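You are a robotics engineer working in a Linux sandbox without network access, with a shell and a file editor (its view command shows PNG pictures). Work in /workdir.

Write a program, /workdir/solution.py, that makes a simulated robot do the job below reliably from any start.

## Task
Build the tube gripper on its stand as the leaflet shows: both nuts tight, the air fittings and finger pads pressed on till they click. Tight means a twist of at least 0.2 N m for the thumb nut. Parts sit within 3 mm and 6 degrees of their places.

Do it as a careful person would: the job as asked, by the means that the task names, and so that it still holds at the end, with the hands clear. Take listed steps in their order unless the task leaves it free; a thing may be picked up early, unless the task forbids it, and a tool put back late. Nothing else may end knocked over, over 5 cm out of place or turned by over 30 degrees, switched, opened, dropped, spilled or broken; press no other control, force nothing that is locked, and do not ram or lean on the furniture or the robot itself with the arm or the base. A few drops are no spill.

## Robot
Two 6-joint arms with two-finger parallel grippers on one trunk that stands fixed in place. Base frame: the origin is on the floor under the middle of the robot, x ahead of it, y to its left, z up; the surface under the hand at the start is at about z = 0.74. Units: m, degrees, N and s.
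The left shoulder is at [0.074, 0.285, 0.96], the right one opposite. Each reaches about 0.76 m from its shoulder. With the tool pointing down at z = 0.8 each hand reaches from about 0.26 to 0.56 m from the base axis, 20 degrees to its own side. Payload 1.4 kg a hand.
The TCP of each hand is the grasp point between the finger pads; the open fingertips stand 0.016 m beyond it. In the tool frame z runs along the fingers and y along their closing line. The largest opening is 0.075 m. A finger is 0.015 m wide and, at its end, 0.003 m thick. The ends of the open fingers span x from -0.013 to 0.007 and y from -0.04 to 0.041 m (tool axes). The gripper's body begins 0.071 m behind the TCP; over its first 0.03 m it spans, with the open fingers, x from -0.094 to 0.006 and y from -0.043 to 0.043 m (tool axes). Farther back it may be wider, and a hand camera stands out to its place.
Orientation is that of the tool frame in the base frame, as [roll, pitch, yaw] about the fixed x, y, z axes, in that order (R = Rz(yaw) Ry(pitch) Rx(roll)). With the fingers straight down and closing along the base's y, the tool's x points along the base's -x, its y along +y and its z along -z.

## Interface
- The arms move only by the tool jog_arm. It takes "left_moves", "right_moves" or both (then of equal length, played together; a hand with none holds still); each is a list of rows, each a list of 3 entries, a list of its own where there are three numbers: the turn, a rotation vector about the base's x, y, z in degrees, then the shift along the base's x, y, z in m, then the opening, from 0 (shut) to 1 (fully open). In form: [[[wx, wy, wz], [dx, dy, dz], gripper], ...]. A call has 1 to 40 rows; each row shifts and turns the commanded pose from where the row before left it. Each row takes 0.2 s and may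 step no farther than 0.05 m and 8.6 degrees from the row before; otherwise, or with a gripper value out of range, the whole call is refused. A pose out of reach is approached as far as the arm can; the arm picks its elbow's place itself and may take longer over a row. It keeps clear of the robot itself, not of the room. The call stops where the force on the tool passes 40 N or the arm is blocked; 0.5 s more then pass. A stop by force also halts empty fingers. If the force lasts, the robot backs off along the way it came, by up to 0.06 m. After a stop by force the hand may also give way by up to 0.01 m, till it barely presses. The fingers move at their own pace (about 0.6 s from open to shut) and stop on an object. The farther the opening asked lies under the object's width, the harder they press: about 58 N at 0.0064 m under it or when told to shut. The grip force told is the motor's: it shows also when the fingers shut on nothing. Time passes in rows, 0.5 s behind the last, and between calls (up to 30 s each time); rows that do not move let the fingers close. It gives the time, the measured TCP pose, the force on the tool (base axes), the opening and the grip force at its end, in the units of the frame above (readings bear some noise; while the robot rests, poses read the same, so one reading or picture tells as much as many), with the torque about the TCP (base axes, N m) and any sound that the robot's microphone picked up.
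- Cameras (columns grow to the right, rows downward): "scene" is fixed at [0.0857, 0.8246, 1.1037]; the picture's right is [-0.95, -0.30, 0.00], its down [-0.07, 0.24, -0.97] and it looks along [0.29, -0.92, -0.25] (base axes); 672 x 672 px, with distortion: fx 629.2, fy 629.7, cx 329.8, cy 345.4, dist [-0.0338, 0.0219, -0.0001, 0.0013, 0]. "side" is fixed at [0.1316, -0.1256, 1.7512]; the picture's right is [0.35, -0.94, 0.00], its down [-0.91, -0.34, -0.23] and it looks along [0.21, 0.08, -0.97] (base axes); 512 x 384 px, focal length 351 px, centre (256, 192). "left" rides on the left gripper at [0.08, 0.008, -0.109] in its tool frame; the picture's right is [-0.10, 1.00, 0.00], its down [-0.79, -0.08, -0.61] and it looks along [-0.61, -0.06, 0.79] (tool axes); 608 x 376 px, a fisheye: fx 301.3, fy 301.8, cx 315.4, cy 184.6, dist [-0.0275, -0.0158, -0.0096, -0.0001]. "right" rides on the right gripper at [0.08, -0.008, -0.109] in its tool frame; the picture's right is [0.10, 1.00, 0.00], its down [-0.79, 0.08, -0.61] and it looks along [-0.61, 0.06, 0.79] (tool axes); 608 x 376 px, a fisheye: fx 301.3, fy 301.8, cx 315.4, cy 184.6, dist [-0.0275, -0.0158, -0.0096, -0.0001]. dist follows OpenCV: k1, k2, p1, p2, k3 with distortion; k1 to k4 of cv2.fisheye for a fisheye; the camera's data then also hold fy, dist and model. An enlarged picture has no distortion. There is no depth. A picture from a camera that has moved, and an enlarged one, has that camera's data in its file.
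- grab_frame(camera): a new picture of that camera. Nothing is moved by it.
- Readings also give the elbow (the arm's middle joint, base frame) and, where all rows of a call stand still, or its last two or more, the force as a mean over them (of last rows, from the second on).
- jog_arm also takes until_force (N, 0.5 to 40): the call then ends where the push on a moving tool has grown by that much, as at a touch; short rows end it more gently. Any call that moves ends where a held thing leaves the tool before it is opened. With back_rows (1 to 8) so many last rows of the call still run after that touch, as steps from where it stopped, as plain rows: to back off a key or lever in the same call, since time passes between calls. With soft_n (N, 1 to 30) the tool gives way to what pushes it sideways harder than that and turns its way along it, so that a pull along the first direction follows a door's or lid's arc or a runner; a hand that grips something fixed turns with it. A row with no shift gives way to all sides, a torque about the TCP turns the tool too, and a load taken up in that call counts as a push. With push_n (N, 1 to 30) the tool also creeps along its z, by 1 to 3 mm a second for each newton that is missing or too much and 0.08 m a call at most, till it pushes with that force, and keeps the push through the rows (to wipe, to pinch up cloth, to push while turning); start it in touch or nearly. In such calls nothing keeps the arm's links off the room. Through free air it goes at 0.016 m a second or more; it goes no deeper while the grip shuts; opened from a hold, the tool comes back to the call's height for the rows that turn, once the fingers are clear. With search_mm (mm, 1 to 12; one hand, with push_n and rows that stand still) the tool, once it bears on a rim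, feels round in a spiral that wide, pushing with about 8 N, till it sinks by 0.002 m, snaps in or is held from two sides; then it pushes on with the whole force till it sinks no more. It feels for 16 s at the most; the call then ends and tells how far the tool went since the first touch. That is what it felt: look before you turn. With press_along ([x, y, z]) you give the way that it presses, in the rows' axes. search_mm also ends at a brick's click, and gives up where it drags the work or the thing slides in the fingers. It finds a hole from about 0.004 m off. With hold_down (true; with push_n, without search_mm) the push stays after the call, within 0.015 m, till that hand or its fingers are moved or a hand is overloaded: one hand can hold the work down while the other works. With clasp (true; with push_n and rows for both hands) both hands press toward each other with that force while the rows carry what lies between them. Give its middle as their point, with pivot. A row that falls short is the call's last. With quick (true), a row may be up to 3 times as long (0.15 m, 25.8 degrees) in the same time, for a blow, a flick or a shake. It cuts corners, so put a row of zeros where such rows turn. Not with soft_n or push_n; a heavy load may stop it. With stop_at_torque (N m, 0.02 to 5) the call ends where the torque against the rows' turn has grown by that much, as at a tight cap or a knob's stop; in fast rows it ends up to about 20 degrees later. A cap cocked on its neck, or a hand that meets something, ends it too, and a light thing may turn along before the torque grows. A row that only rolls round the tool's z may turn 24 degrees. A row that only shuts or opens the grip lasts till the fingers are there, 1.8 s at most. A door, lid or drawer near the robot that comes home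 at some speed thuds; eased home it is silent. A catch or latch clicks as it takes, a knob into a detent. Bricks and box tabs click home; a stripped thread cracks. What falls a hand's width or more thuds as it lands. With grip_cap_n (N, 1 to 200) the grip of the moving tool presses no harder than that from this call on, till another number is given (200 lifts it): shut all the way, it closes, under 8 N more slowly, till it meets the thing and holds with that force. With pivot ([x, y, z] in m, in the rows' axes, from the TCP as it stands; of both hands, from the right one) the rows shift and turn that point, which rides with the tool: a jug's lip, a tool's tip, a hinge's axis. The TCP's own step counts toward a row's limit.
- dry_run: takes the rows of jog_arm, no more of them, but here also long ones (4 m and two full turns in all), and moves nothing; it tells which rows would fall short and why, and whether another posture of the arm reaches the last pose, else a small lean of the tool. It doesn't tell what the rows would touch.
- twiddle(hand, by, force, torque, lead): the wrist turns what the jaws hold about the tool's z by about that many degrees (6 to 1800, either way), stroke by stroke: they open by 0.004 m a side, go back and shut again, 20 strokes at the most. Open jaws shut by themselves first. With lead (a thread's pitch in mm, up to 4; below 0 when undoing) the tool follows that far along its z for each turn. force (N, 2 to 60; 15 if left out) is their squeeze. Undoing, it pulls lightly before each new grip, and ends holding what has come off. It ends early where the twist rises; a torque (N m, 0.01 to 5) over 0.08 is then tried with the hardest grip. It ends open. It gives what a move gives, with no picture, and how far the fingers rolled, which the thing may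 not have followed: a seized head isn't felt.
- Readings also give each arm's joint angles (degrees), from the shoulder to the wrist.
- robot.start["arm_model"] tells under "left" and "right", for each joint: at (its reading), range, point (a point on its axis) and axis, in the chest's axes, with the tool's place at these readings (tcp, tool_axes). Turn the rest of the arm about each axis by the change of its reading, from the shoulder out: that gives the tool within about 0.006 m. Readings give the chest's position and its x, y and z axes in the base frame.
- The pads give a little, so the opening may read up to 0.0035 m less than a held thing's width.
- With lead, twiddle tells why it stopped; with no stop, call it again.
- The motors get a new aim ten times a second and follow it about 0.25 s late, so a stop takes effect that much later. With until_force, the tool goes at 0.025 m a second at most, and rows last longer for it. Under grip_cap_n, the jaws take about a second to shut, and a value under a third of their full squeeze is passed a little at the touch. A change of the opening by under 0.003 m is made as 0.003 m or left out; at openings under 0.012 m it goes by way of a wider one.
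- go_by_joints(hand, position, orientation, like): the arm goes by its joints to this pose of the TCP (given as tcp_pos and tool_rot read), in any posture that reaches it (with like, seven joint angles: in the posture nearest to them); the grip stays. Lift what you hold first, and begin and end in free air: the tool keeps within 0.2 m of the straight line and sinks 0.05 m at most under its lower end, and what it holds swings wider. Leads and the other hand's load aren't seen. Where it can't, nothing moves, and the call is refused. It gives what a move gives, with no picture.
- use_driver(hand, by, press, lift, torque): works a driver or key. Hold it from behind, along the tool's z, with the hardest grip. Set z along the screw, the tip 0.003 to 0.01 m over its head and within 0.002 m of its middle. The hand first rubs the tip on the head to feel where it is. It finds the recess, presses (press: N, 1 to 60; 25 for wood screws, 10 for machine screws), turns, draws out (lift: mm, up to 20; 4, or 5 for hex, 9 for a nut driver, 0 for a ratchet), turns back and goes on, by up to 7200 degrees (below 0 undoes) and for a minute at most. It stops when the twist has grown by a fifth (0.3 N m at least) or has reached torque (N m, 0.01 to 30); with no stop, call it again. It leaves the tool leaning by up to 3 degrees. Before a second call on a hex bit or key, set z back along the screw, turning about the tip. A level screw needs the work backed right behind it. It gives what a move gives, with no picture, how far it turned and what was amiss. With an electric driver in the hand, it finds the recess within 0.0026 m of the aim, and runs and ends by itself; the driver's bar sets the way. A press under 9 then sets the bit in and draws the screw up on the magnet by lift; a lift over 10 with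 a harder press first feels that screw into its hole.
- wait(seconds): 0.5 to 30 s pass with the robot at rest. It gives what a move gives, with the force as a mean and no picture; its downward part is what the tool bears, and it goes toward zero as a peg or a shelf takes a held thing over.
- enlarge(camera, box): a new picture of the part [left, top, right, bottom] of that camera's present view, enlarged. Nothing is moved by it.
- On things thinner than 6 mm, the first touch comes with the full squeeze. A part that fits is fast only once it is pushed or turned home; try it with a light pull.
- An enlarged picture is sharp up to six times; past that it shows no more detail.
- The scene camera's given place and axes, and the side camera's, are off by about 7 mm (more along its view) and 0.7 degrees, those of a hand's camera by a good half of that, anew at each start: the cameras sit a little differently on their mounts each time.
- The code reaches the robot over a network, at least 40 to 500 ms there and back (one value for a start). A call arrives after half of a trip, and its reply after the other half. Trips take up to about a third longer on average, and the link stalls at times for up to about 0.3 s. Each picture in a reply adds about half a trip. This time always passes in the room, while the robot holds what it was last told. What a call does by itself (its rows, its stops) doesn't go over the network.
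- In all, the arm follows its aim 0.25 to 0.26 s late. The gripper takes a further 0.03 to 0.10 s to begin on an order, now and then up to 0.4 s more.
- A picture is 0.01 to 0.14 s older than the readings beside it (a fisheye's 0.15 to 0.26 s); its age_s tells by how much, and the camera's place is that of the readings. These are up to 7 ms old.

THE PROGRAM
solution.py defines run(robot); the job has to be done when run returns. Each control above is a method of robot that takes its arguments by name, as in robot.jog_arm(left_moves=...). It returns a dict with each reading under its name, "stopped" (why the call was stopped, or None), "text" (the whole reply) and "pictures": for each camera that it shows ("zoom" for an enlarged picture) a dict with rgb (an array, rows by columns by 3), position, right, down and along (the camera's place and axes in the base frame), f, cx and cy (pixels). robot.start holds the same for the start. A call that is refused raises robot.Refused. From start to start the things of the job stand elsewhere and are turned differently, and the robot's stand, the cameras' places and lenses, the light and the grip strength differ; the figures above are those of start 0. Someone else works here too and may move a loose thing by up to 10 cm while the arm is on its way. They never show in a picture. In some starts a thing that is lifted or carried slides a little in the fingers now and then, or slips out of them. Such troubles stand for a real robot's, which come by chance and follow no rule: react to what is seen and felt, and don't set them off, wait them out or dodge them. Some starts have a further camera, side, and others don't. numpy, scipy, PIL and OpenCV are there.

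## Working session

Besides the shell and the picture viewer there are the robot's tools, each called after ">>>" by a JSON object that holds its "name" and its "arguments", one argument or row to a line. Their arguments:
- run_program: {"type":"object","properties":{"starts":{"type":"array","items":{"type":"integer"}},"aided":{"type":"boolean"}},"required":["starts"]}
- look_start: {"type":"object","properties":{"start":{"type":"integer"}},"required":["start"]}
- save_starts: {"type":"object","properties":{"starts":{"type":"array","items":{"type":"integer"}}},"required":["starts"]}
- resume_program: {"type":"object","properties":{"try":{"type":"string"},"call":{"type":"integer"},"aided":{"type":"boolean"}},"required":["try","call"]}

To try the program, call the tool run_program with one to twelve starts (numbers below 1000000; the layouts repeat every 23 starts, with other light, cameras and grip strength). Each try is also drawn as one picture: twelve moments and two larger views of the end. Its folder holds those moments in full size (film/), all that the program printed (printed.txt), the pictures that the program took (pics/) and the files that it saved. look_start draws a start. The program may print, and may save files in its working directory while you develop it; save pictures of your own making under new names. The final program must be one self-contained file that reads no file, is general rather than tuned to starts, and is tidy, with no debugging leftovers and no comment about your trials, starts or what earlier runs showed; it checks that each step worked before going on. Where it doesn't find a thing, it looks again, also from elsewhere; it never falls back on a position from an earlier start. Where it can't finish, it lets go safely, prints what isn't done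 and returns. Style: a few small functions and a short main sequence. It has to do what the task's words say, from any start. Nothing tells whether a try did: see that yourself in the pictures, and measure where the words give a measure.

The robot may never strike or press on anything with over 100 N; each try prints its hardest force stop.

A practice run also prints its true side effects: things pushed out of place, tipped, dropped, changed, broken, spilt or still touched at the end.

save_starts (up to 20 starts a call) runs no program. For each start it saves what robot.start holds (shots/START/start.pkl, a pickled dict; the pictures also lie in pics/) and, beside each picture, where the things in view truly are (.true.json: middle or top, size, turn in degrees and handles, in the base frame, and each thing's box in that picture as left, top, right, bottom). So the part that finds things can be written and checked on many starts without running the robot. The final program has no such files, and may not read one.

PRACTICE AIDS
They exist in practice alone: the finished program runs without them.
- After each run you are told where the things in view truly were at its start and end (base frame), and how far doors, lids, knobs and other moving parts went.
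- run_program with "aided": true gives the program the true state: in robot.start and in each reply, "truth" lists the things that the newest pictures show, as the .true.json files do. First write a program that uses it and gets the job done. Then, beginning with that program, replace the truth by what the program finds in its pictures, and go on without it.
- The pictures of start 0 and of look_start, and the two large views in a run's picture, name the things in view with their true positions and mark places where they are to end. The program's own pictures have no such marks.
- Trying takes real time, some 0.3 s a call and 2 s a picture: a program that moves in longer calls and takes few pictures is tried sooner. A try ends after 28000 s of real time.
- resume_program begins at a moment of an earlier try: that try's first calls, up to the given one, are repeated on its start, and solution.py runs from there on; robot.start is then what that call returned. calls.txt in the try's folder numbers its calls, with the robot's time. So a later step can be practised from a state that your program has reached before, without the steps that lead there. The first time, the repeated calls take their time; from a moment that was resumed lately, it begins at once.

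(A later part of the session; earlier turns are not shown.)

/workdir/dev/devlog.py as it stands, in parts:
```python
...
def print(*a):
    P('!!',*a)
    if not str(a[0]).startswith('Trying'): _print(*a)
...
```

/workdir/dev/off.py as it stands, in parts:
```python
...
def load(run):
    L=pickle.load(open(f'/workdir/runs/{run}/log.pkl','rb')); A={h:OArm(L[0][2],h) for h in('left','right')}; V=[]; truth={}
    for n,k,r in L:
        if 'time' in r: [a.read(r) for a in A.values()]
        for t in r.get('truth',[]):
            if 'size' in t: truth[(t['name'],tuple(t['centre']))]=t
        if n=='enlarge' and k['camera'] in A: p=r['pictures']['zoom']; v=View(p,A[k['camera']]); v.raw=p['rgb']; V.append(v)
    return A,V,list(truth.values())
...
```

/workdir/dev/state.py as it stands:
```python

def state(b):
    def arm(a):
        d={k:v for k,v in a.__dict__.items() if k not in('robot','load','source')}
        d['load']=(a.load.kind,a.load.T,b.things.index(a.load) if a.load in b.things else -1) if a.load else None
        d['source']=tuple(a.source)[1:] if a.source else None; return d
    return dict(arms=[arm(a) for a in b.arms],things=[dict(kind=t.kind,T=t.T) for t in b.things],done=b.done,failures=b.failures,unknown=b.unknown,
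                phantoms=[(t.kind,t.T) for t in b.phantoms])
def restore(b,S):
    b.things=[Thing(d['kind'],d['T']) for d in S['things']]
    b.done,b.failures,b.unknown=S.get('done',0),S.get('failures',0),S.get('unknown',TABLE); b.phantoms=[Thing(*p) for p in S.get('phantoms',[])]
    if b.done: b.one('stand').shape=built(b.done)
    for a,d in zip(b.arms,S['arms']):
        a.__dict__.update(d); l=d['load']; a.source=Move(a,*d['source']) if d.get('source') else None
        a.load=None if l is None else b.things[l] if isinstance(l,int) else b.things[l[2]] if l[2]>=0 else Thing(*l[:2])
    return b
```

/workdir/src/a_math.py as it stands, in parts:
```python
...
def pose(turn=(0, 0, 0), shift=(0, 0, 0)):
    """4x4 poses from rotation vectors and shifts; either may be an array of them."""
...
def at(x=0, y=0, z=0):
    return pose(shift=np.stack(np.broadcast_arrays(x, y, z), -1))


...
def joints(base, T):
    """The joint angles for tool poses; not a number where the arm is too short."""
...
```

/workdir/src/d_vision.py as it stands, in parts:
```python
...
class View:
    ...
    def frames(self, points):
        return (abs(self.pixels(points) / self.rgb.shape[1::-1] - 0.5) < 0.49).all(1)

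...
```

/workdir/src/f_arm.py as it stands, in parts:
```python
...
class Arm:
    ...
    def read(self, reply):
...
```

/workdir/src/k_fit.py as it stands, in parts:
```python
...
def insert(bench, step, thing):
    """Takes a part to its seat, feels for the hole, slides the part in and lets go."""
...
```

```bash
cd /workdir && cat > dev/raw.py <<'E'
# python dev/raw.py RUN from to : raw calls
import sys,pickle,numpy as np
np.set_printoptions(suppress=True,precision=1,linewidth=200)
def calls(run):
    f=open(f'/workdir/runs/{run}/log.pkl','rb'); L=[]
    while True:
        try: L.append(pickle.load(f))
        except Exception: return L
if __name__=='__main__':
  L=calls(sys.argv[1])
  for i in range(int(sys.argv[2]),int(sys.argv[3])+1):
    n,k,r=L[i]
    if n!='jog_arm': continue
    s='left' if 'left_moves' in k else 'right'; m=k[s+'_moves']
    print(i,'%.1f'%r['time'],s[0],len(m),'d',(1000*np.sum([x[1] for x in m],0)),'o%.0f'%(m[-1][2]*75),'p',1000*np.array(r[s+'_tcp_pos']),'F',np.array(r[s+'_ft_force']),'T',r[s+'_wrist_torque'],'w%.1f'%(1000*r[s+'_width']),(r['stopped'] or '')[:40],r.get('heard') or '')
E
python dev/raw.py 035_start0 386 470 | awk 'NR%2==1' | cut -c1-140 | head -44
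```

```text
386 602.2 l 13 d [-2.5 -1.9 12.6] o35 p [428.8  66.5 819.3] F [ 7.5  0.8 -0.5] T [0.06, 0.05, -0.06] w34.5  
388 609.4 l 13 d [-2.5 -1.9 12.6] o35 p [428.6  65.7 819.1] F [3.8 0.5 1.6] T [0.08, 0.01, -0.08] w35.2  
390 616.4 l 13 d [-2.5 -1.9 12.6] o35 p [428.1  66.5 819.4] F [5.2 0.9 1.1] T [0.04, 0.02, -0.08] w35.4  
392 623.5 l 13 d [-2.5 -1.9 12.6] o35 p [428.7  66.4 819. ] F [ 4.4 -0.8  0.6] T [0.03, 0.05, -0.07] w35.2  
394 630.5 l 13 d [-2.5 -1.9 12.6] o35 p [428.   65.4 819.4] F [ 6.7  0.4 -0.8] T [0.01, 0.1, -0.1] w35.4  
396 637.6 l 13 d [-2.5 -1.9 12.6] o35 p [428.6  65.7 819.2] F [-1.5  0.6  0.4] T [0.12, 0.01, -0.05] w35.2  
398 644.4 l 13 d [-2.5 -1.9 12.6] o35 p [428.6  66.5 819.3] F [3.5 0.5 0.7] T [0.06, 0.01, -0.04] w35.2  
400 651.4 l 13 d [-2.5 -1.9 12.6] o35 p [427.4  64.6 819.2] F [-1.   1.1  0.1] T [-0.07, 0.03, -0.09] w35.4  
402 658.4 l 13 d [-2.5 -1.9 12.6] o35 p [427.3  65.5 819. ] F [3.9 0.8 0.4] T [0.05, 0.03, -0.07] w35.4  
404 665.5 l 13 d [-2.5 -1.9 12.6] o35 p [427.7  65.4 819.2] F [4.7 0.3 1.6] T [0.07, 0.03, -0.07] w35.2  
406 672.5 l 13 d [-2.5 -1.9 12.6] o35 p [428.3  66.  818.9] F [5.1 0.7 0.6] T [0.04, 0.05, -0.08] w35.4  
408 679.6 l 13 d [-2.5 -1.9 12.6] o35 p [428.1  66.4 818.9] F [3.8 0.  0.2] T [0.03, 0.05, -0.05] w35.4  
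410 686.8 l 13 d [-2.5 -1.9 12.6] o35 p [428.   65.4 819.3] F [3.9 0.8 0.7] T [0.03, 0.08, -0.06] w35.2  
412 693.8 l 13 d [-2.5 -1.9 12.6] o35 p [428.7  65.7 819.1] F [5.5 0.3 0.3] T [0.07, 0.07, -0.1] w35.2  
414 701.2 l 13 d [-2.5 -1.9 12.6] o35 p [427.9  65.5 819.3] F [ 4.9 -0.3  0.1] T [0.06, 0.08, -0.1] w34.5  
416 708.2 l 13 d [-2.5 -1.9 12.6] o35 p [428.2  65.3 818.9] F [-1.3  1.4 -0.5] T [0.05, -0.03, -0.06] w35.4  
418 715.3 l 13 d [-2.5 -1.9 12.6] o35 p [427.9  65.5 819.4] F [3.7 0.4 1.6] T [0.08, 0.08, -0.14] w35.4  
420 722.3 l 13 d [-2.5 -1.9 12.6] o35 p [428.6  66.  819.2] F [5.5 0.9 0.2] T [0.07, 0.07, -0.09] w35.4  
422 729.3 l 13 d [-2.5 -1.9 12.6] o35 p [428.   65.2 819.3] F [5.3 3.  3.8] T [0.15, 0.12, -0.17] w35.4  
424 736.3 l 13 d [-2.5 -1.9 12.6] o35 p [428.3  65.8 819.1] F [ 2.7 -0.9  0. ] T [0.07, -0.03, -0.04] w35.2  
426 743.4 l 13 d [-2.5 -1.9 12.6] o35 p [428.8  65.9 819.1] F [ 3.7  0.1 -0.1] T [0.05, 0.02, -0.1] w35.2  
428 750.2 l 13 d [-2.5 -1.9 12.6] o35 p [428.6  66.  819. ] F [3.1 0.7 1. ] T [0.04, 0.06, -0.05] w35.4  
430 757.3 l 13 d [-2.5 -1.9 12.6] o35 p [427.9  65.6 819.3] F [ 7.2  0.5 -1. ] T [0.01, 0.08, -0.12] w35.2  
432 764.3 l 13 d [-2.5 -1.9 12.6] o35 p [427.   65.2 819.1] F [-0.9  1.1  0.3] T [0.03, -0.05, -0.05] w35.2  
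434 771.1 l 13 d [-2.5 -1.9 12.6] o35 p [428.5  66.7 819.2] F [ 2.9  0.1 -0.5] T [0.11, 0.02, -0.06] w35.2  
436 778.3 l 13 d [-2.5 -1.9 12.6] o35 p [429.   66.4 819.4] F [1.5 0.  0. ] T [-0.03, 0.0, -0.05] w35.4  
438 785.4 l 13 d [-2.5 -1.9 12.6] o35 p [428.1  65.4 819.3] F [4.8 0.4 0.1] T [0.05, 0.05, -0.11] w35.2  
440 792.4 l 13 d [-2.5 -1.9 12.6] o35 p [428.5  65.7 818.8] F [6.2 0.9 3. ] T [0.15, 0.07, -0.07] w35.2  
442 799.4 l 13 d [-2.5 -1.9 12.6] o35 p [428.5  66.3 819.2] F [ 4.9 -0.2  1.1] T [0.11, 0.02, -0.09] w34.5  
444 806.5 l 13 d [-2.5 -1.9 12.6] o35 p [428.8  65.3 819.1] F [ 6.3 -0.6 -0.9] T [-0.03, 0.08, -0.09] w35.2  
446 813.5 l 13 d [-2.5 -1.9 12.6] o35 p [427.6  65.  819.3] F [ 6.8  0.  -0.7] T [-0.04, 0.1, -0.08] w35.2  
448 820.5 l 13 d [-2.5 -1.9 12.6] o35 p [427.9  65.2 819.3] F [ 6.2  1.4 -0.7] T [-0.06, 0.03, -0.09] w35.2  
450 827.6 l 13 d [-2.5 -1.9 12.6] o35 p [428.3  65.8 819.2] F [4.3 0.  0.6] T [0.04, 0.03, -0.07] w35.4  
452 834.6 l 13 d [-2.5 -1.9 12.6] o35 p [428.4  66.1 819.4] F [ 2.6 -0.2  0.4] T [0.06, 0.0, -0.07] w35.2  
454 841.8 l 13 d [-2.5 -1.9 12.6] o35 p [428.2  65.5 819.2] F [6.5 0.6 2.5] T [0.09, 0.08, -0.09] w35.2  
456 848.8 l 13 d [-2.5 -1.9 12.6] o35 p [428.8  65.9 819.2] F [ 3.4  0.  -0.2] T [0.04, -0.02, -0.05] w34.5  
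458 855.8 l 13 d [-2.5 -1.9 12.6] o35 p [428.3  64.9 819.1] F [ 5.2 -0.8  0.5] T [0.03, 0.06, -0.04] w35.2  
460 862.9 l 13 d [-2.5 -1.9 12.6] o35 p [428.1  65.7 819. ] F [5.4 0.8 3.6] T [0.1, 0.07, -0.05] w35.2  
462 869.9 l 13 d [-2.5 -1.9 12.6] o35 p [427.7  65.1 819.1] F [1.3 0.3 0.6] T [0.04, -0.02, -0.06] w35.2  
464 876.9 l 13 d [-2.5 -1.9 12.6] o35 p [428.3  64.8 819.2] F [ 6.8 -1.3 -0.4] T [0.03, 0.09, -0.03] w35.2  
466 883.7 l 13 d [-2.5 -1.9 12.6] o35 p [428.4  65.6 819. ] F [4.5 0.7 1.7] T [0.05, 0.02, -0.06] w35.2  
468 888.3 l 13 d [-221.9  406.4  160.8] o35 p [ 204.2  469.2 1009.4] F [ 0.8 -2.  -2. ] T [0.02, -0.07, 0.04] w35.2  
```

```bash
cd /workdir && python dev/raw.py 035_start0 1143 1151; python dev/raw.py 035_start0 770 777;  python dev/raw.py 035_start10 406 412; python dev/raw.py 035_start10 827 834; python dev/raw.py 035_start0 831 843;python dev/raw.py 035_start0 917 923
```

```text
1144 1976.6 l 1 d [ -2.2  -0.3 -15. ] o32 p [ 244.2 -186.9  823.3] F [ 4.3 -5.1 -0.2] T [0.02, -0.03, -0.03] w32.0  
1145 1977.5 l 1 d [-0.4  0.6 -4.2] o32 p [ 244.4 -185.8  819.4] F [ 1.6 -0.8  1.5] T [0.05, -0.02, 0.0] w32.0  
1146 1978.6 l 2 d [ -0.3  -0.5 -30.1] o32 p [ 244.3 -187.8  788.4] F [ 0.8 -1.   2.7] T [0.09, 0.0, -0.05] w32.0  
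1147 1979.5 l 1 d [-0.7  0.7 -0.3] o32 p [ 244.2 -186.6  786.9] F [-0.5  1.7  0.3] T [0.0, -0.04, 0.02] w32.0  
1148 1980.4 l 1 d [-0.6 -0.3  0.9] o32 p [ 242.5 -185.9  785. ] F [ 1.9 -2.   0.4] T [0.01, 0.0, -0.01] w32.0  
1149 1981.3 l 1 d [ 0.8 -0.8  2.4] o32 p [ 242.2 -184.7  783.6] F [ 1.9 -2.9 -0.1] T [0.04, -0.01, 0.03] w32.0  
1150 1985.3 l 16 d [169.3 171.5 186. ] o0 p [409.7 -16.8 969.5] F [ 5.7 -7.   2.8] T [0.11, 0.01, -0.1] w15.2  
771 1471.5 r 2 d [  1.3   2.2 -20.3] o29 p [535.8 -21.3 806.7] F [-8.8 -3.9  1.2] T [0.06, -0.08, 0.03] w29.0  
772 1472.4 r 1 d [-0.9  1.5 -4.4] o29 p [534.7 -20.1 802. ] F [-2.8 -1.2  1.2] T [0.01, -0.02, 0.0] w29.0  
773 1473.5 r 2 d [  0.1   0.1 -30.2] o29 p [535.9 -18.8 777.8] F [-2.2 -0.9  3.2] T [-0.07, -0.07, -0.02] w29.0  
774 1474.4 r 1 d [-0.7 -0.4 -5.5] o29 p [535.8 -19.  777.3] F [-4.5 -3.   4.6] T [-0.04, -0.06, 0.0] w29.0  
775 1475.3 r 1 d [-0.7 -0.2 -5.1] o29 p [536.  -18.8 776.6] F [-5.8 -3.8  5.9] T [-0.11, -0.09, -0.01] w29.0  
776 1476.2 r 1 d [-0.8 -0.3 -4.4] o29 p [536.2 -18.8 776.4] F [-3.2 -2.2  7.9] T [-0.23, -0.06, -0.09] w28.8  
777 1477.5 r 3 d [ 4.4 -0.2 24.9] o29 p [536.4 -19.3 778.5] F [2.6 0.6 0.6] T [-0.04, 0.0, -0.02] w29.0  
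407 682.2 l 1 d [  0.1  -0.1 -15.1] o19 p [364.9   1.5 792.7] F [-4.1  2.6  1.4] T [-0.06, 0.0, 0.01] w19.0  
408 683.3 l 2 d [  0.   -0.3 -30.2] o19 p [366.    0.3 766. ] F [-2.1  1.6  3.4] T [0.08, -0.07, 0.05] w18.8  
409 684.2 l 1 d [-0.3  0.9 -3.5] o19 p [366.1  -0.4 766.4] F [6.1 0.  2.4] T [0.12, -0.04, -0.03] w18.8  
410 685.2 l 1 d [-0.4  1.4 -3.8] o19 p [366.1  -0.4 766.1] F [ 5.4 -0.5  2.8] T [0.07, -0.08, -0.01] w18.8  
411 686.2 l 1 d [-0.5  1.5 -3.6] o19 p [366.    0.2 765.5] F [0.2 0.3 4.9] T [0.06, -0.09, 0.06] w18.8  
412 690.1 l 15 d [112.4 155.2 105.7] o0 p [475.1 158.3 851.9] F [-4.2  2.2 -0.5] T [-0.09, -0.02, 0.05] w6.5  
828 1408.0 l 1 d [ -0.2  -0.7 -14.4] o24 p [566.6 241.4 785.1] F [-4.2  0.9  1.1] T [0.0, 0.03, -0.05] w23.9  
829 1408.9 l 1 d [ 2.1 -1.8  0.1] o24 p [570.2 238.6 786.5] F [-1.7  0.1  0.4] T [-0.01, 0.0, -0.03] w23.9  
830 1410.0 l 2 d [  0.   -0.2 -30.3] o24 p [572.4 238.5 760.7] F [-0.8  0.3  2.3] T [-0.04, 0.07, -0.01] w23.9  
831 1410.9 l 1 d [-2.5  0.4 -4.5] o24 p [571.8 238.5 758.5] F [-0.3 -1.   3.9] T [-0.14, 0.0, -0.09] w23.9  
832 1412.0 l 1 d [-2.   0.5 -2.7] o24 p [572.1 239.9 758.2] F [-1.8  0.2  5.1] T [-0.1, 0.04, -0.01] w23.9  
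833 1412.9 l 1 d [-2.3 -0.7 -2.5] o24 p [571.8 238.4 758.5] F [-1.3 -0.1  4.3] T [-0.07, 0.02, -0.09] w23.9  
834 1414.3 l 3 d [ 7.2  0.9 13.1] o24 p [572.1 238.8 758.9] F [ 0.2  0.4 -0.3] T [0.02, -0.02, 0.0] w23.9  
831 1559.4 l 2 d [ -0.8   0.9 -20.2] o0 p [383.   10.  896.3] F [-1.9  2.9 -0.4] T [-0.01, -0.02, -0.01] w0.0  
832 1560.3 l 1 d [ 0.   0.3 -2.2] o0 p [383.4  10.8 894.3] F [-3.6  3.2  0.9] T [-0.01, 0.04, 0.06] w0.0  
833 1561.9 l 4 d [ -3.5   0.3 -18.5] o0 p [384.9   8.6 890.1] F [-6.1  7.1  3.8] T [-0.08, 0.04, -0.09] w0.0  
834 1563.4 l 4 d [ -7.4   1.4 -17.5] o0 p [384.8   8.  888.9] F [-0.1 -0.4 10.8] T [0.06, 0.11, 0.02] w0.0  
835 1564.5 l 2 d [-3.9  1.  -8.6] o0 p [384.8   7.8 888.6] F [ 0.7 -1.5 13.6] T [0.02, 0.11, 0.02] w0.0  
836 1565.6 l 2 d [-4.   1.  -8.5] o0 p [384.9   7.6 887.9] F [ 0.9 -1.4 17.4] T [0.01, 0.13, -0.02] w0.0  
837 1566.6 l 2 d [-4.2  1.2 -8.4] o0 p [385.    7.6 887.3] F [-0.7  1.7 19.6] T [0.06, 0.05, -0.01] w0.0  
838 1567.7 l 2 d [-4.2  1.4 -8.2] o0 p [384.9   7.4 886.6] F [ 1.5 -0.2 22.2] T [-0.01, 0.15, 0.02] w0.0  
839 1568.8 l 2 d [-4.4  1.5 -8.1] o0 p [384.7   7.1 885.9] F [-0.9  1.1 23.8] T [0.02, 0.12, 0.0] w0.0  
840 1569.9 l 2 d [-4.6  1.6 -8. ] o0 p [383.2   7.9 882.3] F [-2.4  3.5 27. ] T [-0.1, 0.05, -0.04] w0.0  
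841 1571.0 l 2 d [-4.6  1.7 -7.9] o0 p [383.2   8.3 879.8] F [-0.3  1.6 26.9] T [0.03, 0.0, 0.01] w0.0  
842 1572.1 l 2 d [-4.7  1.8 -7.7] o0 p [383.3   8.3 879.3] F [ 0.7 -0.4 30.2] T [0.02, 0.05, 0.02] w0.0  
843 1574.4 l 8 d [ 45.5 -13.1  91.9] o0 p [386.4   9.4 890.7] F [ 2.5 -4.1  4.9] T [0.03, -0.01, 0.02] w0.0  
917 1672.7 l 2 d [ -0.6  -0.4 -20.3] o0 p [385.9  10.7 894.9] F [-3.1  3.4  0. ] T [0.04, 0.0, -0.03] w0.0  
918 1673.6 l 1 d [-0.1  0.5 -1.7] o0 p [386.   11.1 893.6] F [ 1.8 -2.6  0.9] T [0.07, -0.01, 0.02] w0.0  
919 1675.0 l 4 d [ -2.4   4.1 -18.8] o0 p [385.6  11.8 889.5] F [ 2.6 -0.7  6.7] T [0.1, 0.03, 0.0] w0.0  
920 1676.7 l 5 d [ -5.2   9.  -17.9] o0 p [385.7  12.  888.1] F [-0.7  1.1 10.8] T [0.12, 0.05, -0.02] w0.0  
921 1678.0 l 3 d [-2.8  4.6 -8.7] o0 p [385.4  11.6 887.4] F [ 2.8 -1.2 14.6] T [0.17, 0.06, -0.01] w0.0  
922 1679.4 l 3 d [-3.   4.8 -8.4] o0 p [383.5  14.1 881.9] F [-3.1  1.3 15.5] T [0.11, 0.02, 0.03] w0.0  snap
923 1680.9 l 4 d [ 13.4 -22.7  44.2] o0 p [384.3  12.8 884.9] F [-1.4  2.2  1.3] T [0.09, 0.05, 0.06] w0.0  
```

```bash
cd /workdir && cat dev/p1.py | head -20; cat > dev/fr.py <<'E'
exec(open('/workdir/dev/p1.py').read().split("if __name__")[0])
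sys.path.insert(0,'/workdir/dev'); from raw import calls
def track(run):
    L=calls(run); out=[]
    base={'left':np.array([60,300,960]),'right':np.array([60,-300,960])}
    def T(r,s): return pose(Rotation.from_euler('xyz',r[s+'_tool_rot'],degrees=True).as_rotvec(degrees=True),1000*np.array(r[s+'_tcp_pos']))
    told={s:T(L[0][2],s) for s in base}; prev=L[0][2]
    for i,(n,k,r) in enumerate(L[1:],1):
        if n=='go_by_joints': told[k['hand']]=T(prev,k['hand'])
        if n=='jog_arm':
            s='left' if 'left_moves' in k else 'right'; path=[joints(base[s],told[s])]
            for w,d,o in k[s+'_moves']:
                t=told[s]; told[s]=pose(np.array(w,float),t[:3,3]+1000*np.array(d))@at(*-t[:3,3])@t; path.append(joints(base[s],told[s]))
            nxt=L[i+1] if i+1<len(L) else None
            out.append(dict(i=i,s=s,path=np.array(path),q0=joints(base[s],T(prev,s)),q=joints(base[s],T(r,s)),later=joints(base[s],T(nxt[2],s)) if nxt and nxt[0]=='wait' else None,F=r[s+'_ft_force'],base=base[s],w=r[s+'_width']))
            if r['stopped']: told[s]=T(r,s)
        if 'left_tcp_pos' in r: prev=r
    return out
if __name__=='__main__':
    np.set_printoptions(precision=2,suppress=True,linewidth=200)
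    D=track('035_start0')
    for d in D:
        if 637<=d['i']<=666 or 207<d['i']<226: print(d['i'],d['s'][0],len(d['path'])-1,'dcmd',d['path'][-1]-d['path'][0],'dq',d['q']-d['q0'],'lag',d['path'][-1]-d['q'], '' if d['later'] is None else d['later']-d['q'])
E
python dev/fr.py | cut -c1-200
```

```text
import sys,time; src=''.join(open(f'/workdir/src/{f}').read() for f in sorted(__import__('os').listdir('/workdir/src')) if f.endswith('.py')); exec(compile(src,'lib','exec'))
np.set_printoptions(suppress=True,precision=2,linewidth=190)
import pickle
class FR:
    def __init__(s,n=0): s.start=pickle.load(open(f'/workdir/shots/{n}/start.pkl','rb'))
exec(open('/workdir/dev/state.py').read())
def loadview(run,i,b=None):
    d=pickle.load(open(f'/workdir/runs/{run}/v/{i}.pkl','rb')); b=b or restore(Bench(FR()),d['state']); a=[a for a in b.arms if a.side==d['side']][0]; a.q,a.width=d['q'],d['width']
    raw=cv2.imread(f'/workdir/runs/{run}/v/{i}.png')[:,:,::-1]; v=View({**d['pic'],'rgb':raw},a); v.raw=np.ascontiguousarray(raw); v.id=i; v.d=d; return v,b
if __name__=='__main__':
    v,b=loadview('016_start0',40); stand=b.one('stand'); print([len(p) for p in hand_points(30)])
    for k,rel in(('spacer',at()),('body',at(z=12)),('red fitting',at(-16,-40,48)),('pad',at(18,0,122)),('nut',at(62,0,19))):
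        t0=time.time(); G=grips(k)[0]; t1=time.time(); t=b.all(k)[-1]; m=plan(b,t,[stand.T@rel],45)
        print(k,G.shape,round(t1-t0,1),round(time.time()-t1,1),m.arm.side,'w',m.width,'open',m.opening,m.release,'tilt',angle((t.T@m.grip)[:3,2],-Z).round(),angle((m.T@m.grip)[:3,2],-Z).round(),'q',m.arm.reach(t.T@m.grip).round(),m.arm.reach(m.T@m.grip).round(),m.final,m.T[:3,3])
208 r 1 dcmd [ 0.07 -0.14 -0.09 -0.02  0.16  0.02] dq [ 0.22 -0.11  0.03 -0.15  0.57  0.32] lag [ 0.    0.25 -0.26  0.06 -0.09 -0.17] 
209 r 1 dcmd [0. 0. 0. 0. 0. 0.] dq [-0.11  0.08 -0.1   0.19 -0.15 -0.11] lag [ 0.11  0.17 -0.16 -0.13  0.06 -0.05] 
210 r 3 dcmd [ 0.01 -7.3  -3.39 10.68  0.    0.01] dq [ 0.07 -6.79 -3.21 10.32  0.02  0.06] lag [ 0.05 -0.33 -0.33  0.24  0.05 -0.11] [-0.02  0.05 -0.04 -0.01 -0.   -0.02]
213 r 18 dcmd [-11.86  42.48 -71.04  28.12  -0.5  119.29] dq [-11.65  41.26 -70.77  28.15  -0.47 118.91] lag [-0.14  0.83 -0.57  0.22  0.02  0.28] [-0.05 -0.02  0.01 -0.   -0.1  -0.04]
218 r 1 dcmd [-0.2  -0.5   3.01 -3.   -0.47  0.12] dq [ 0.    0.05  2.8  -2.9  -0.28  0.32] lag [-0.29  0.27 -0.33  0.12 -0.07  0.14] 
219 r 1 dcmd [-0.22  0.2  -0.26  0.1  -0.04  0.11] dq [-0.18  0.17 -0.07  0.09 -0.02  0.22] lag [-0.33  0.3  -0.52  0.13 -0.09  0.03] [-0.15  0.06 -0.3   0.14  0.01 -0.05]
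222 r 1 dcmd [-0.02  0.18  0.58 -0.78 -0.01 -0.05] dq [-0.03  0.33  0.04 -0.37 -0.   -0.03] lag [-0.17  0.08  0.33 -0.42 -0.12  0.06] 
223 r 1 dcmd [ 0.04 -0.12  0.53 -0.47 -0.04 -0.04] dq [ 0.05  0.02  0.31 -0.23 -0.01  0.05] lag [-0.18 -0.05  0.55 -0.66 -0.14 -0.02] 
224 r 4 dcmd [ 0.01  1.34  1.31 -1.53  0.52  0.01] dq [ 0.03  0.81  1.89 -2.69  0.    0.03] lag [-0.21  0.48 -0.03  0.5   0.38 -0.05] 
225 r 2 dcmd [ 0.    1.12  0.93 -0.94  0.53 -0.01] dq [-0.11  0.1   0.09 -0.2  -0.1  -0.11] lag [-0.09  1.51  0.81 -0.24  1.02  0.06] 
637 r 4 dcmd [-0.01 -0.11  4.1  -2.87 -0.    0.01] dq [ 0.09 -0.55  1.32 -0.98 -0.09 -0.05] lag [-0.07  1.55  0.97 -0.97 -0.22  0.25] [-0.07  0.06 -0.07  0.01  0.01  0.03]
640 r 2 dcmd [-0.45 -0.42 -4.46  4.52 -0.16  2.33] dq [-0.47  0.92 -2.65  2.98 -0.46  2.18] lag [ 0.02  0.15 -0.77  0.55  0.08  0.37] 
641 r 1 dcmd [-0.04 -0.42  0.09  0.19  0.15  0.11] dq [ 0.06 -0.07 -0.07  0.37  0.11  0.19] lag [-0.08 -0.2  -0.61  0.38  0.13  0.29] 
642 r 1 dcmd [-0.09 -0.3   0.04 -0.06  0.07 -0.05] dq [ 0.01 -0.64  0.49 -0.33  0.23  0.13] lag [-0.18  0.14 -1.07  0.65 -0.03  0.12] [-0.02  0.13 -0.2   0.14 -0.07 -0.  ]
645 r 1 dcmd [-0.11 -0.8   2.59 -1.76 -0.    0.01] dq [-0.09 -0.36  1.85 -1.22 -0.01 -0.04] lag [-0.19 -0.43 -0.14 -0.03  0.05  0.17] 
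646 r 1 dcmd [-0.11 -0.27  0.47 -0.4  -0.05 -0.1 ] dq [ 0.05  0.09 -0.11  0.1   0.08  0.06] lag [-0.34 -0.8   0.44 -0.53 -0.09  0.02] 
647 r 1 dcmd [-0.16 -0.38  0.58 -0.46 -0.13 -0.15] dq [-0.23 -0.67  0.71 -0.66 -0.06  0.07] lag [-0.28 -0.51  0.31 -0.32 -0.15 -0.2 ] 
648 r 1 dcmd [ 0.04  0.15  0.04  0.03 -0.07 -0.2 ] dq [-0.02 -0.09 -0.47  0.26 -0.03 -0.16] lag [-0.22 -0.26  0.82 -0.55 -0.19 -0.25] 
649 r 1 dcmd [ 0.05  0.26  0.35 -0.14 -0.04 -0.07] dq [ 0.18 -0.23  2.04 -1.19  0.07 -0.02] lag [-0.35  0.23 -0.87  0.5  -0.3  -0.3 ] 
650 r 1 dcmd [-0.09  0.42 -1.24  0.79 -0.11 -0.05] dq [-0.24  0.16 -1.24  0.85 -0.11 -0.17] lag [-0.19  0.5  -0.87  0.44 -0.3  -0.18] 
651 r 4 dcmd [-0.    0.03  3.79 -2.69  0.05  0.  ] dq [-0.03 -0.8   2.64 -1.78 -0.23 -0.11] lag [-0.17  1.32  0.28 -0.47 -0.02 -0.07] 
652 r 1 dcmd [-0.1  -0.4  -3.09  2.34 -0.05 -0.1 ] dq [-0.19  1.09 -2.67  1.9  -0.25 -0.23] lag [-0.08 -0.17 -0.14 -0.03  0.18  0.06] 
653 r 1 dcmd [ 0.19 -0.28  0.39 -0.28  0.35  0.26] dq [-0.01  0.05 -0.09 -0.04  0.07 -0.02] lag [ 0.13 -0.5   0.34 -0.28  0.46  0.34] 
654 r 1 dcmd [ 0.21 -0.3   0.46 -0.27  0.31  0.3 ] dq [ 0.1  -0.35  0.69 -0.38  0.58  0.47] lag [ 0.24 -0.45  0.1  -0.17  0.19  0.18] 
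655 r 1 dcmd [ 0.12  0.   -0.16  0.07 -0.16 -0.09] dq [ 0.24  0.2  -0.82  0.36  0.02  0.09] lag [ 0.12 -0.64  0.76 -0.45  0.01 -0.01] 
656 r 1 dcmd [-0.07 -0.16  0.5  -0.21 -0.18 -0.17] dq [-0.02  0.15 -0.31  0.16 -0.   -0.02] lag [ 0.08 -0.95  1.57 -0.82 -0.16 -0.15] 
657 r 1 dcmd [-0.05 -0.3   0.8  -0.37 -0.17 -0.14] dq [ 0.04 -0.9   2.34 -1.13  0.02 -0.3 ] lag [-0.01 -0.35  0.03 -0.06 -0.35  0.02] 
658 r 4 dcmd [ 0.    0.11  3.64 -2.61  0.04  0.01] dq [-0.09 -1.21  2.57 -1.78 -0.16 -0.05] lag [ 0.09  0.96  1.1  -0.89 -0.15  0.07] 
659 r 1 dcmd [ 0.02  0.77 -5.33  3.42 -0.04  0.02] dq [ 0.07  1.17 -3.01  1.97  0.   -0.  ] lag [ 0.03  0.56 -1.22  0.56 -0.19  0.09] 
660 r 1 dcmd [-0.05  1.2  -2.15  1.08 -0.06  0.17] dq [-0.15  1.2  -2.57  1.02 -0.08 -0.  ] lag [ 0.13  0.56 -0.8   0.62 -0.17  0.26] 
661 r 1 dcmd [ 0.06  0.25 -0.13  0.27  0.    0.15] dq [ 0.12  1.3  -2.17  1.55  0.02  0.42] lag [ 0.07 -0.5   1.24 -0.66 -0.18 -0.  ] 
662 r 1 dcmd [-0.03 -0.88  1.79 -1.07 -0.01 -0.17] dq [ 0.09 -0.75  1.87 -1.06  0.07 -0.  ] lag [-0.04 -0.63  1.16 -0.67 -0.27 -0.17] 
663 r 1 dcmd [-0.09 -0.19  0.09 -0.12 -0.06 -0.17] dq [-0.05 -0.17  0.37 -0.19  0.01  0.05] lag [-0.09 -0.65  0.88 -0.6  -0.34 -0.39] 
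664 r 1 dcmd [-0.05 -0.15  0.01 -0.07 -0.07 -0.21] dq [-0.22 -1.11  2.23 -1.46 -0.23 -0.46] lag [ 0.08  0.3  -1.34  0.79 -0.18 -0.13] 
665 r 4 dcmd [-0.   -0.02  3.9  -2.76  0.05 -0.  ] dq [ 0.13 -0.7   1.47 -1.06 -0.01 -0.02] lag [-0.05  0.98  1.09 -0.91 -0.12 -0.11] 
666 r 1 dcmd [ 0.18 -0.08 -3.72  2.69 -0.02  0.17] dq [-0.12  0.98 -2.31  1.68 -0.08 -0.06] lag [ 0.25 -0.08 -0.32  0.11 -0.06  0.12] 
```

```bash
cd /workdir && cat > /tmp/a.py <<'E'
exec(open('/workdir/dev/fr.py').read().split("if __name__=='__main__':\n    np.set")[0])
np.set_printoptions(precision=1,suppress=True,linewidth=200)
D=track('035_start0')
for d in D:
    if 645<=d['i']<=664 or 987<=d['i']<=1002 or 1126<=d['i']<=1131:
        F=lambda q:frames(d['base'],q)[-1]
        a,b,c,e=F(d['path'][0]),F(d['path'][-1]),F(d['q0']),F(d['q'])
        w=lambda A,B:Rotation.from_matrix(B[:3,:3]@A[:3,:3].T).as_rotvec(degrees=True)
        print(d['i'],d['s'][0],len(d['path'])-1,'dcmd',(b-a)[:3,3],'dp',(e-c)[:3,3],'err',(e-b)[:3,3],'rot*10',10*w(b,e),'F',d['F'])
E
python /tmp/a.py
```

```text
645 r 1 dcmd [ 0.3 -1.  -4.5] dp [-0.1 -1.1 -5.1] err [-2.   0.6 -4.3] rot*10 [-3.7  5.   3.7] F [9.8, 8.7, 0.7]
646 r 1 dcmd [ 0.8 -0.5  0.3] dp [-0.2  0.1 -0.3] err [-3.   1.2 -4.9] rot*10 [-6.1  6.4  3.4] F [2.9, 3.6, 1.5]
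647 r 1 dcmd [ 0.9 -0.7  0.7] dp [ 2.  -0.7  2.6] err [-1.9  1.2 -3. ] rot*10 [-3.9  3.2  0.5] F [4.4, 3.4, 1.3]
648 r 1 dcmd [-0.7 -0.  -1.5] dp [0.5 0.2 2.9] err [-0.7  1.4  1.4] rot*10 [-0.9 -1.2 -0.6] F [-5.3, -3.1, -1.1]
649 r 1 dcmd [-1.1 -0.2 -3.8] dp [-2.3 -0.1 -7.1] err [-1.9  1.5 -1.9] rot*10 [-2.5 -0.7  0. ] F [-3.7, -3.5, -0.2]
650 r 1 dcmd [ 0.7 -0.1  1.9] dp [ 1.6 -1.2  4.1] err [-1.   0.4  0.3] rot*10 [-1.6 -2.3 -0.3] F [-4.2, -3.3, -1.4]
651 r 4 dcmd [ -1.7  -1.5 -17. ] dp [-1.  -0.3 -4.9] err [-0.3  1.6 12.4] rot*10 [ 6.9 -9.1  1. ] F [-5.4, -4.2, 3.0]
652 r 1 dcmd [ 1.8  0.4 17. ] dp [ 0.7 -0.8  2.5] err [-1.4  0.4 -2.1] rot*10 [-0.9  3.8  1.7] F [5.4, 2.8, -0.4]
653 r 1 dcmd [-0.3  0.8  0.6] dp [0.5 0.  0. ] err [-0.6 -0.4 -2.7] rot*10 [0.1 6.2 3. ] F [1.7, 3.6, 0.3]
654 r 1 dcmd [-0.7  0.9  0.5] dp [ 0.2 -0.6 -0.2] err [ 0.3 -1.9 -3.4] rot*10 [-2.1  5.2 -0.3] F [10.5, 9.1, 1.4]
655 r 1 dcmd [-0.8  1.3  0.7] dp [-0.4  2.4  2. ] err [ 0.7 -0.8 -2.1] rot*10 [-1.9  2.7 -1.3] F [-4.9, -3.6, -2.1]
656 r 1 dcmd [-0.5 -0.6 -0.9] dp [ 0.3 -0.   0.1] err [ 1.5 -0.2 -1.1] rot*10 [-2.1  0.6 -2.6] F [1.5, 1.1, 0.4]
657 r 1 dcmd [-0.8 -0.6 -1. ] dp [-2.1 -1.5 -2.8] err [ 0.2 -1.1 -2.9] rot*10 [-5.   0.9 -0.5] F [6.7, 4.2, 0.6]
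658 r 4 dcmd [ -1.9  -1.6 -17. ] dp [-0.1 -0.5 -1.1] err [ 2.  0. 13.] rot*10 [  5.9 -10.2  -0.4] F [7.1, 5.4, 7.1]
659 r 1 dcmd [ 3.   2.7 17.1] dp [0.5 1.2 3.4] err [-0.5 -1.5 -0.7] rot*10 [-2.2 -0.4  0.2] F [-9.9, -8.0, -2.8]
660 r 1 dcmd [ 1.4  0.9 -0.6] dp [3.3 1.2 1.3] err [ 1.4 -1.2  1.2] rot*10 [ 0.4 -4.   0.9] F [-10.3, -7.6, -2.8]
661 r 1 dcmd [-1.1 -0.1 -1.6] dp [-1.1  0.7 -1.6] err [ 1.4 -0.4  1.2] rot*10 [-0.9 -1.7 -1.1] F [-6.3, -3.9, -1.9]
662 r 1 dcmd [-0.4 -0.7 -0.4] dp [-1.2 -0.2 -1.9] err [ 0.6  0.1 -0.3] rot*10 [-2.6 -0.4 -1.7] F [6.1, 3.7, 2.6]
663 r 1 dcmd [ 0.7 -0.4  1.2] dp [ 0.1 -0.5 -0.2] err [ 0.  -0.  -1.7] rot*10 [-4.   0.9 -3.5] F [-1.2, -1.7, -0.8]
664 r 1 dcmd [ 0.5 -0.1  1.3] dp [ 0.5 -1.6 -0.4] err [ 0.  -1.5 -3.4] rot*10 [-2.6  0.9 -2.4] F [-8.1, -6.9, -2.5]
987 l 1 dcmd [ 0.5 -0.2 -4.5] dp [ 0.9 -0.9 -0.5] err [-1.1  0.8 -1.1] rot*10 [2.3 3.3 1.8] F [0.0, -0.1, 0.1]
988 l 1 dcmd [-0.1  0.9 -2.4] dp [ 0.3 -0.2 -0.7] err [-0.7 -0.3  0.6] rot*10 [-2.2  2.8  2.3] F [-0.5, -1.1, 1.0]
989 l 1 dcmd [-0.4  1.  -1.8] dp [-0.6  1.  -3.1] err [-0.9 -0.3 -0.7] rot*10 [-2.7  2.4 -0. ] F [0.2, -2.6, -0.1]
990 l 1 dcmd [0.2 0.2 0.7] dp [ 0.4  2.2 -0.6] err [-0.7  1.7 -2. ] rot*10 [ 0.1  3.4 -0.5] F [-2.1, 8.0, 0.5]
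991 l 1 dcmd [-0.2 -1.5  1.2] dp [-0.1 -2.   2.8] err [-0.6  1.2 -0.4] rot*10 [ 0.4  4.3 -1.6] F [-1.7, 6.5, 0.3]
992 l 1 dcmd [-0.1  0.1 -1. ] dp [-1.1 -1.5 -0.9] err [-1.6 -0.4 -0.3] rot*10 [-0.2  4.3  0.8] F [-1.3, 6.1, -0.3]
993 l 4 dcmd [-12.6   1.6 -44. ] dp [-0.7 -1.2 -5.4] err [10.3 -3.2 38.3] rot*10 [  0.2 -58.8  -3.5] F [-1.5, 1.4, 8.6]
994 l 3 dcmd [12.6 -2.7 44. ] dp [0.6 1.5 4.5] err [-1.7  1.  -1.2] rot*10 [ 2.6  1.3 -0.4] F [0.0, -2.0, -0.8]
995 l 1 dcmd [0.8 0.1 0.4] dp [ 0.9  0.4 -0.1] err [-1.6  1.3 -1.7] rot*10 [ 3.4 -0.3  1.6] F [-0.2, -1.7, -1.5]
996 l 4 dcmd [-12.5   1.5 -44. ] dp [-0.4 -0.8 -4. ] err [10.5 -1.  38.3] rot*10 [  5.2 -59.   -2.1] F [-0.5, -0.2, 7.0]
997 l 3 dcmd [13.6 -0.3 44. ] dp [1.6 1.2 3. ] err [-1.5  0.5 -2.7] rot*10 [ 5.2  3.2 -0.8] F [0.5, -1.7, -1.6]
998 l 1 dcmd [0.1 0.4 1.2] dp [0.2 0.1 0.3] err [-1.4  0.2 -3.6] rot*10 [ 7.1  5.2 -1. ] F [-2.7, 5.3, -0.2]
999 l 1 dcmd [-0.1  0.3  1.1] dp [ 0.5 -0.4  1.2] err [-0.8 -0.5 -3.5] rot*10 [ 2.7  2.9 -1.1] F [0.3, -4.7, -0.5]
1000 l 1 dcmd [-0.5  0.7  0. ] dp [-0.2  1.   0.7] err [-0.5 -0.2 -2.8] rot*10 [ 0.7  2.  -1.7] F [1.4, -5.7, -0.1]
1001 l 1 dcmd [-0.4 -0.2 -0.5] dp [-0.3 -0.1 -0.2] err [-0.4 -0.1 -2.5] rot*10 [ 0.2  1.  -1.8] F [0.2, -0.9, -0.9]
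1002 l 4 dcmd [-12.5   1.5 -43.9] dp [-2.  -0.7 -5.4] err [10.1 -2.3 36. ] rot*10 [  2.3 -56.2  -6. ] F [-1.7, -0.1, 8.3]
1126 r 1 dcmd [-0.7  0.5 -4.1] dp [-0.7  0.3 -4.8] err [-0.1 -2.6  3. ] rot*10 [ 3.5 -1.1 -1. ] F [-4.0, -4.1, -1.3]
1127 r 1 dcmd [ 0.1  1.1 -0. ] dp [-0.7  1.  -1.4] err [-0.9 -2.7  1.6] rot*10 [ 1.2 -0.1  2. ] F [-1.9, -2.7, -1.2]
1128 r 1 dcmd [0.7 0.2 1.2] dp [0.7 1.1 1.8] err [-0.9 -1.8  2.2] rot*10 [ 1.4 -1.3  3.3] F [-3.6, -5.5, -2.5]
1129 r 1 dcmd [ 0.2 -0.6 -0.3] dp [ 0.2 -0.3  0.1] err [-0.9 -1.5  2.6] rot*10 [ 1.3 -2.1  4.8] F [-1.6, -2.8, -0.4]
1130 r 1 dcmd [-0.1 -0.4 -0.4] dp [0.2 0.1 0.2] err [-0.6 -1.   3.2] rot*10 [ 2.8 -4.1  3.3] F [0.8, 0.2, 0.0]
1131 r 1 dcmd [-0.1 -0.5 -0.5] dp [-0.4 -0.5 -1.3] err [-0.9 -1.   2.4] rot*10 [-0.2 -1.6  1.9] F [-2.6, -3.2, -0.7]
```

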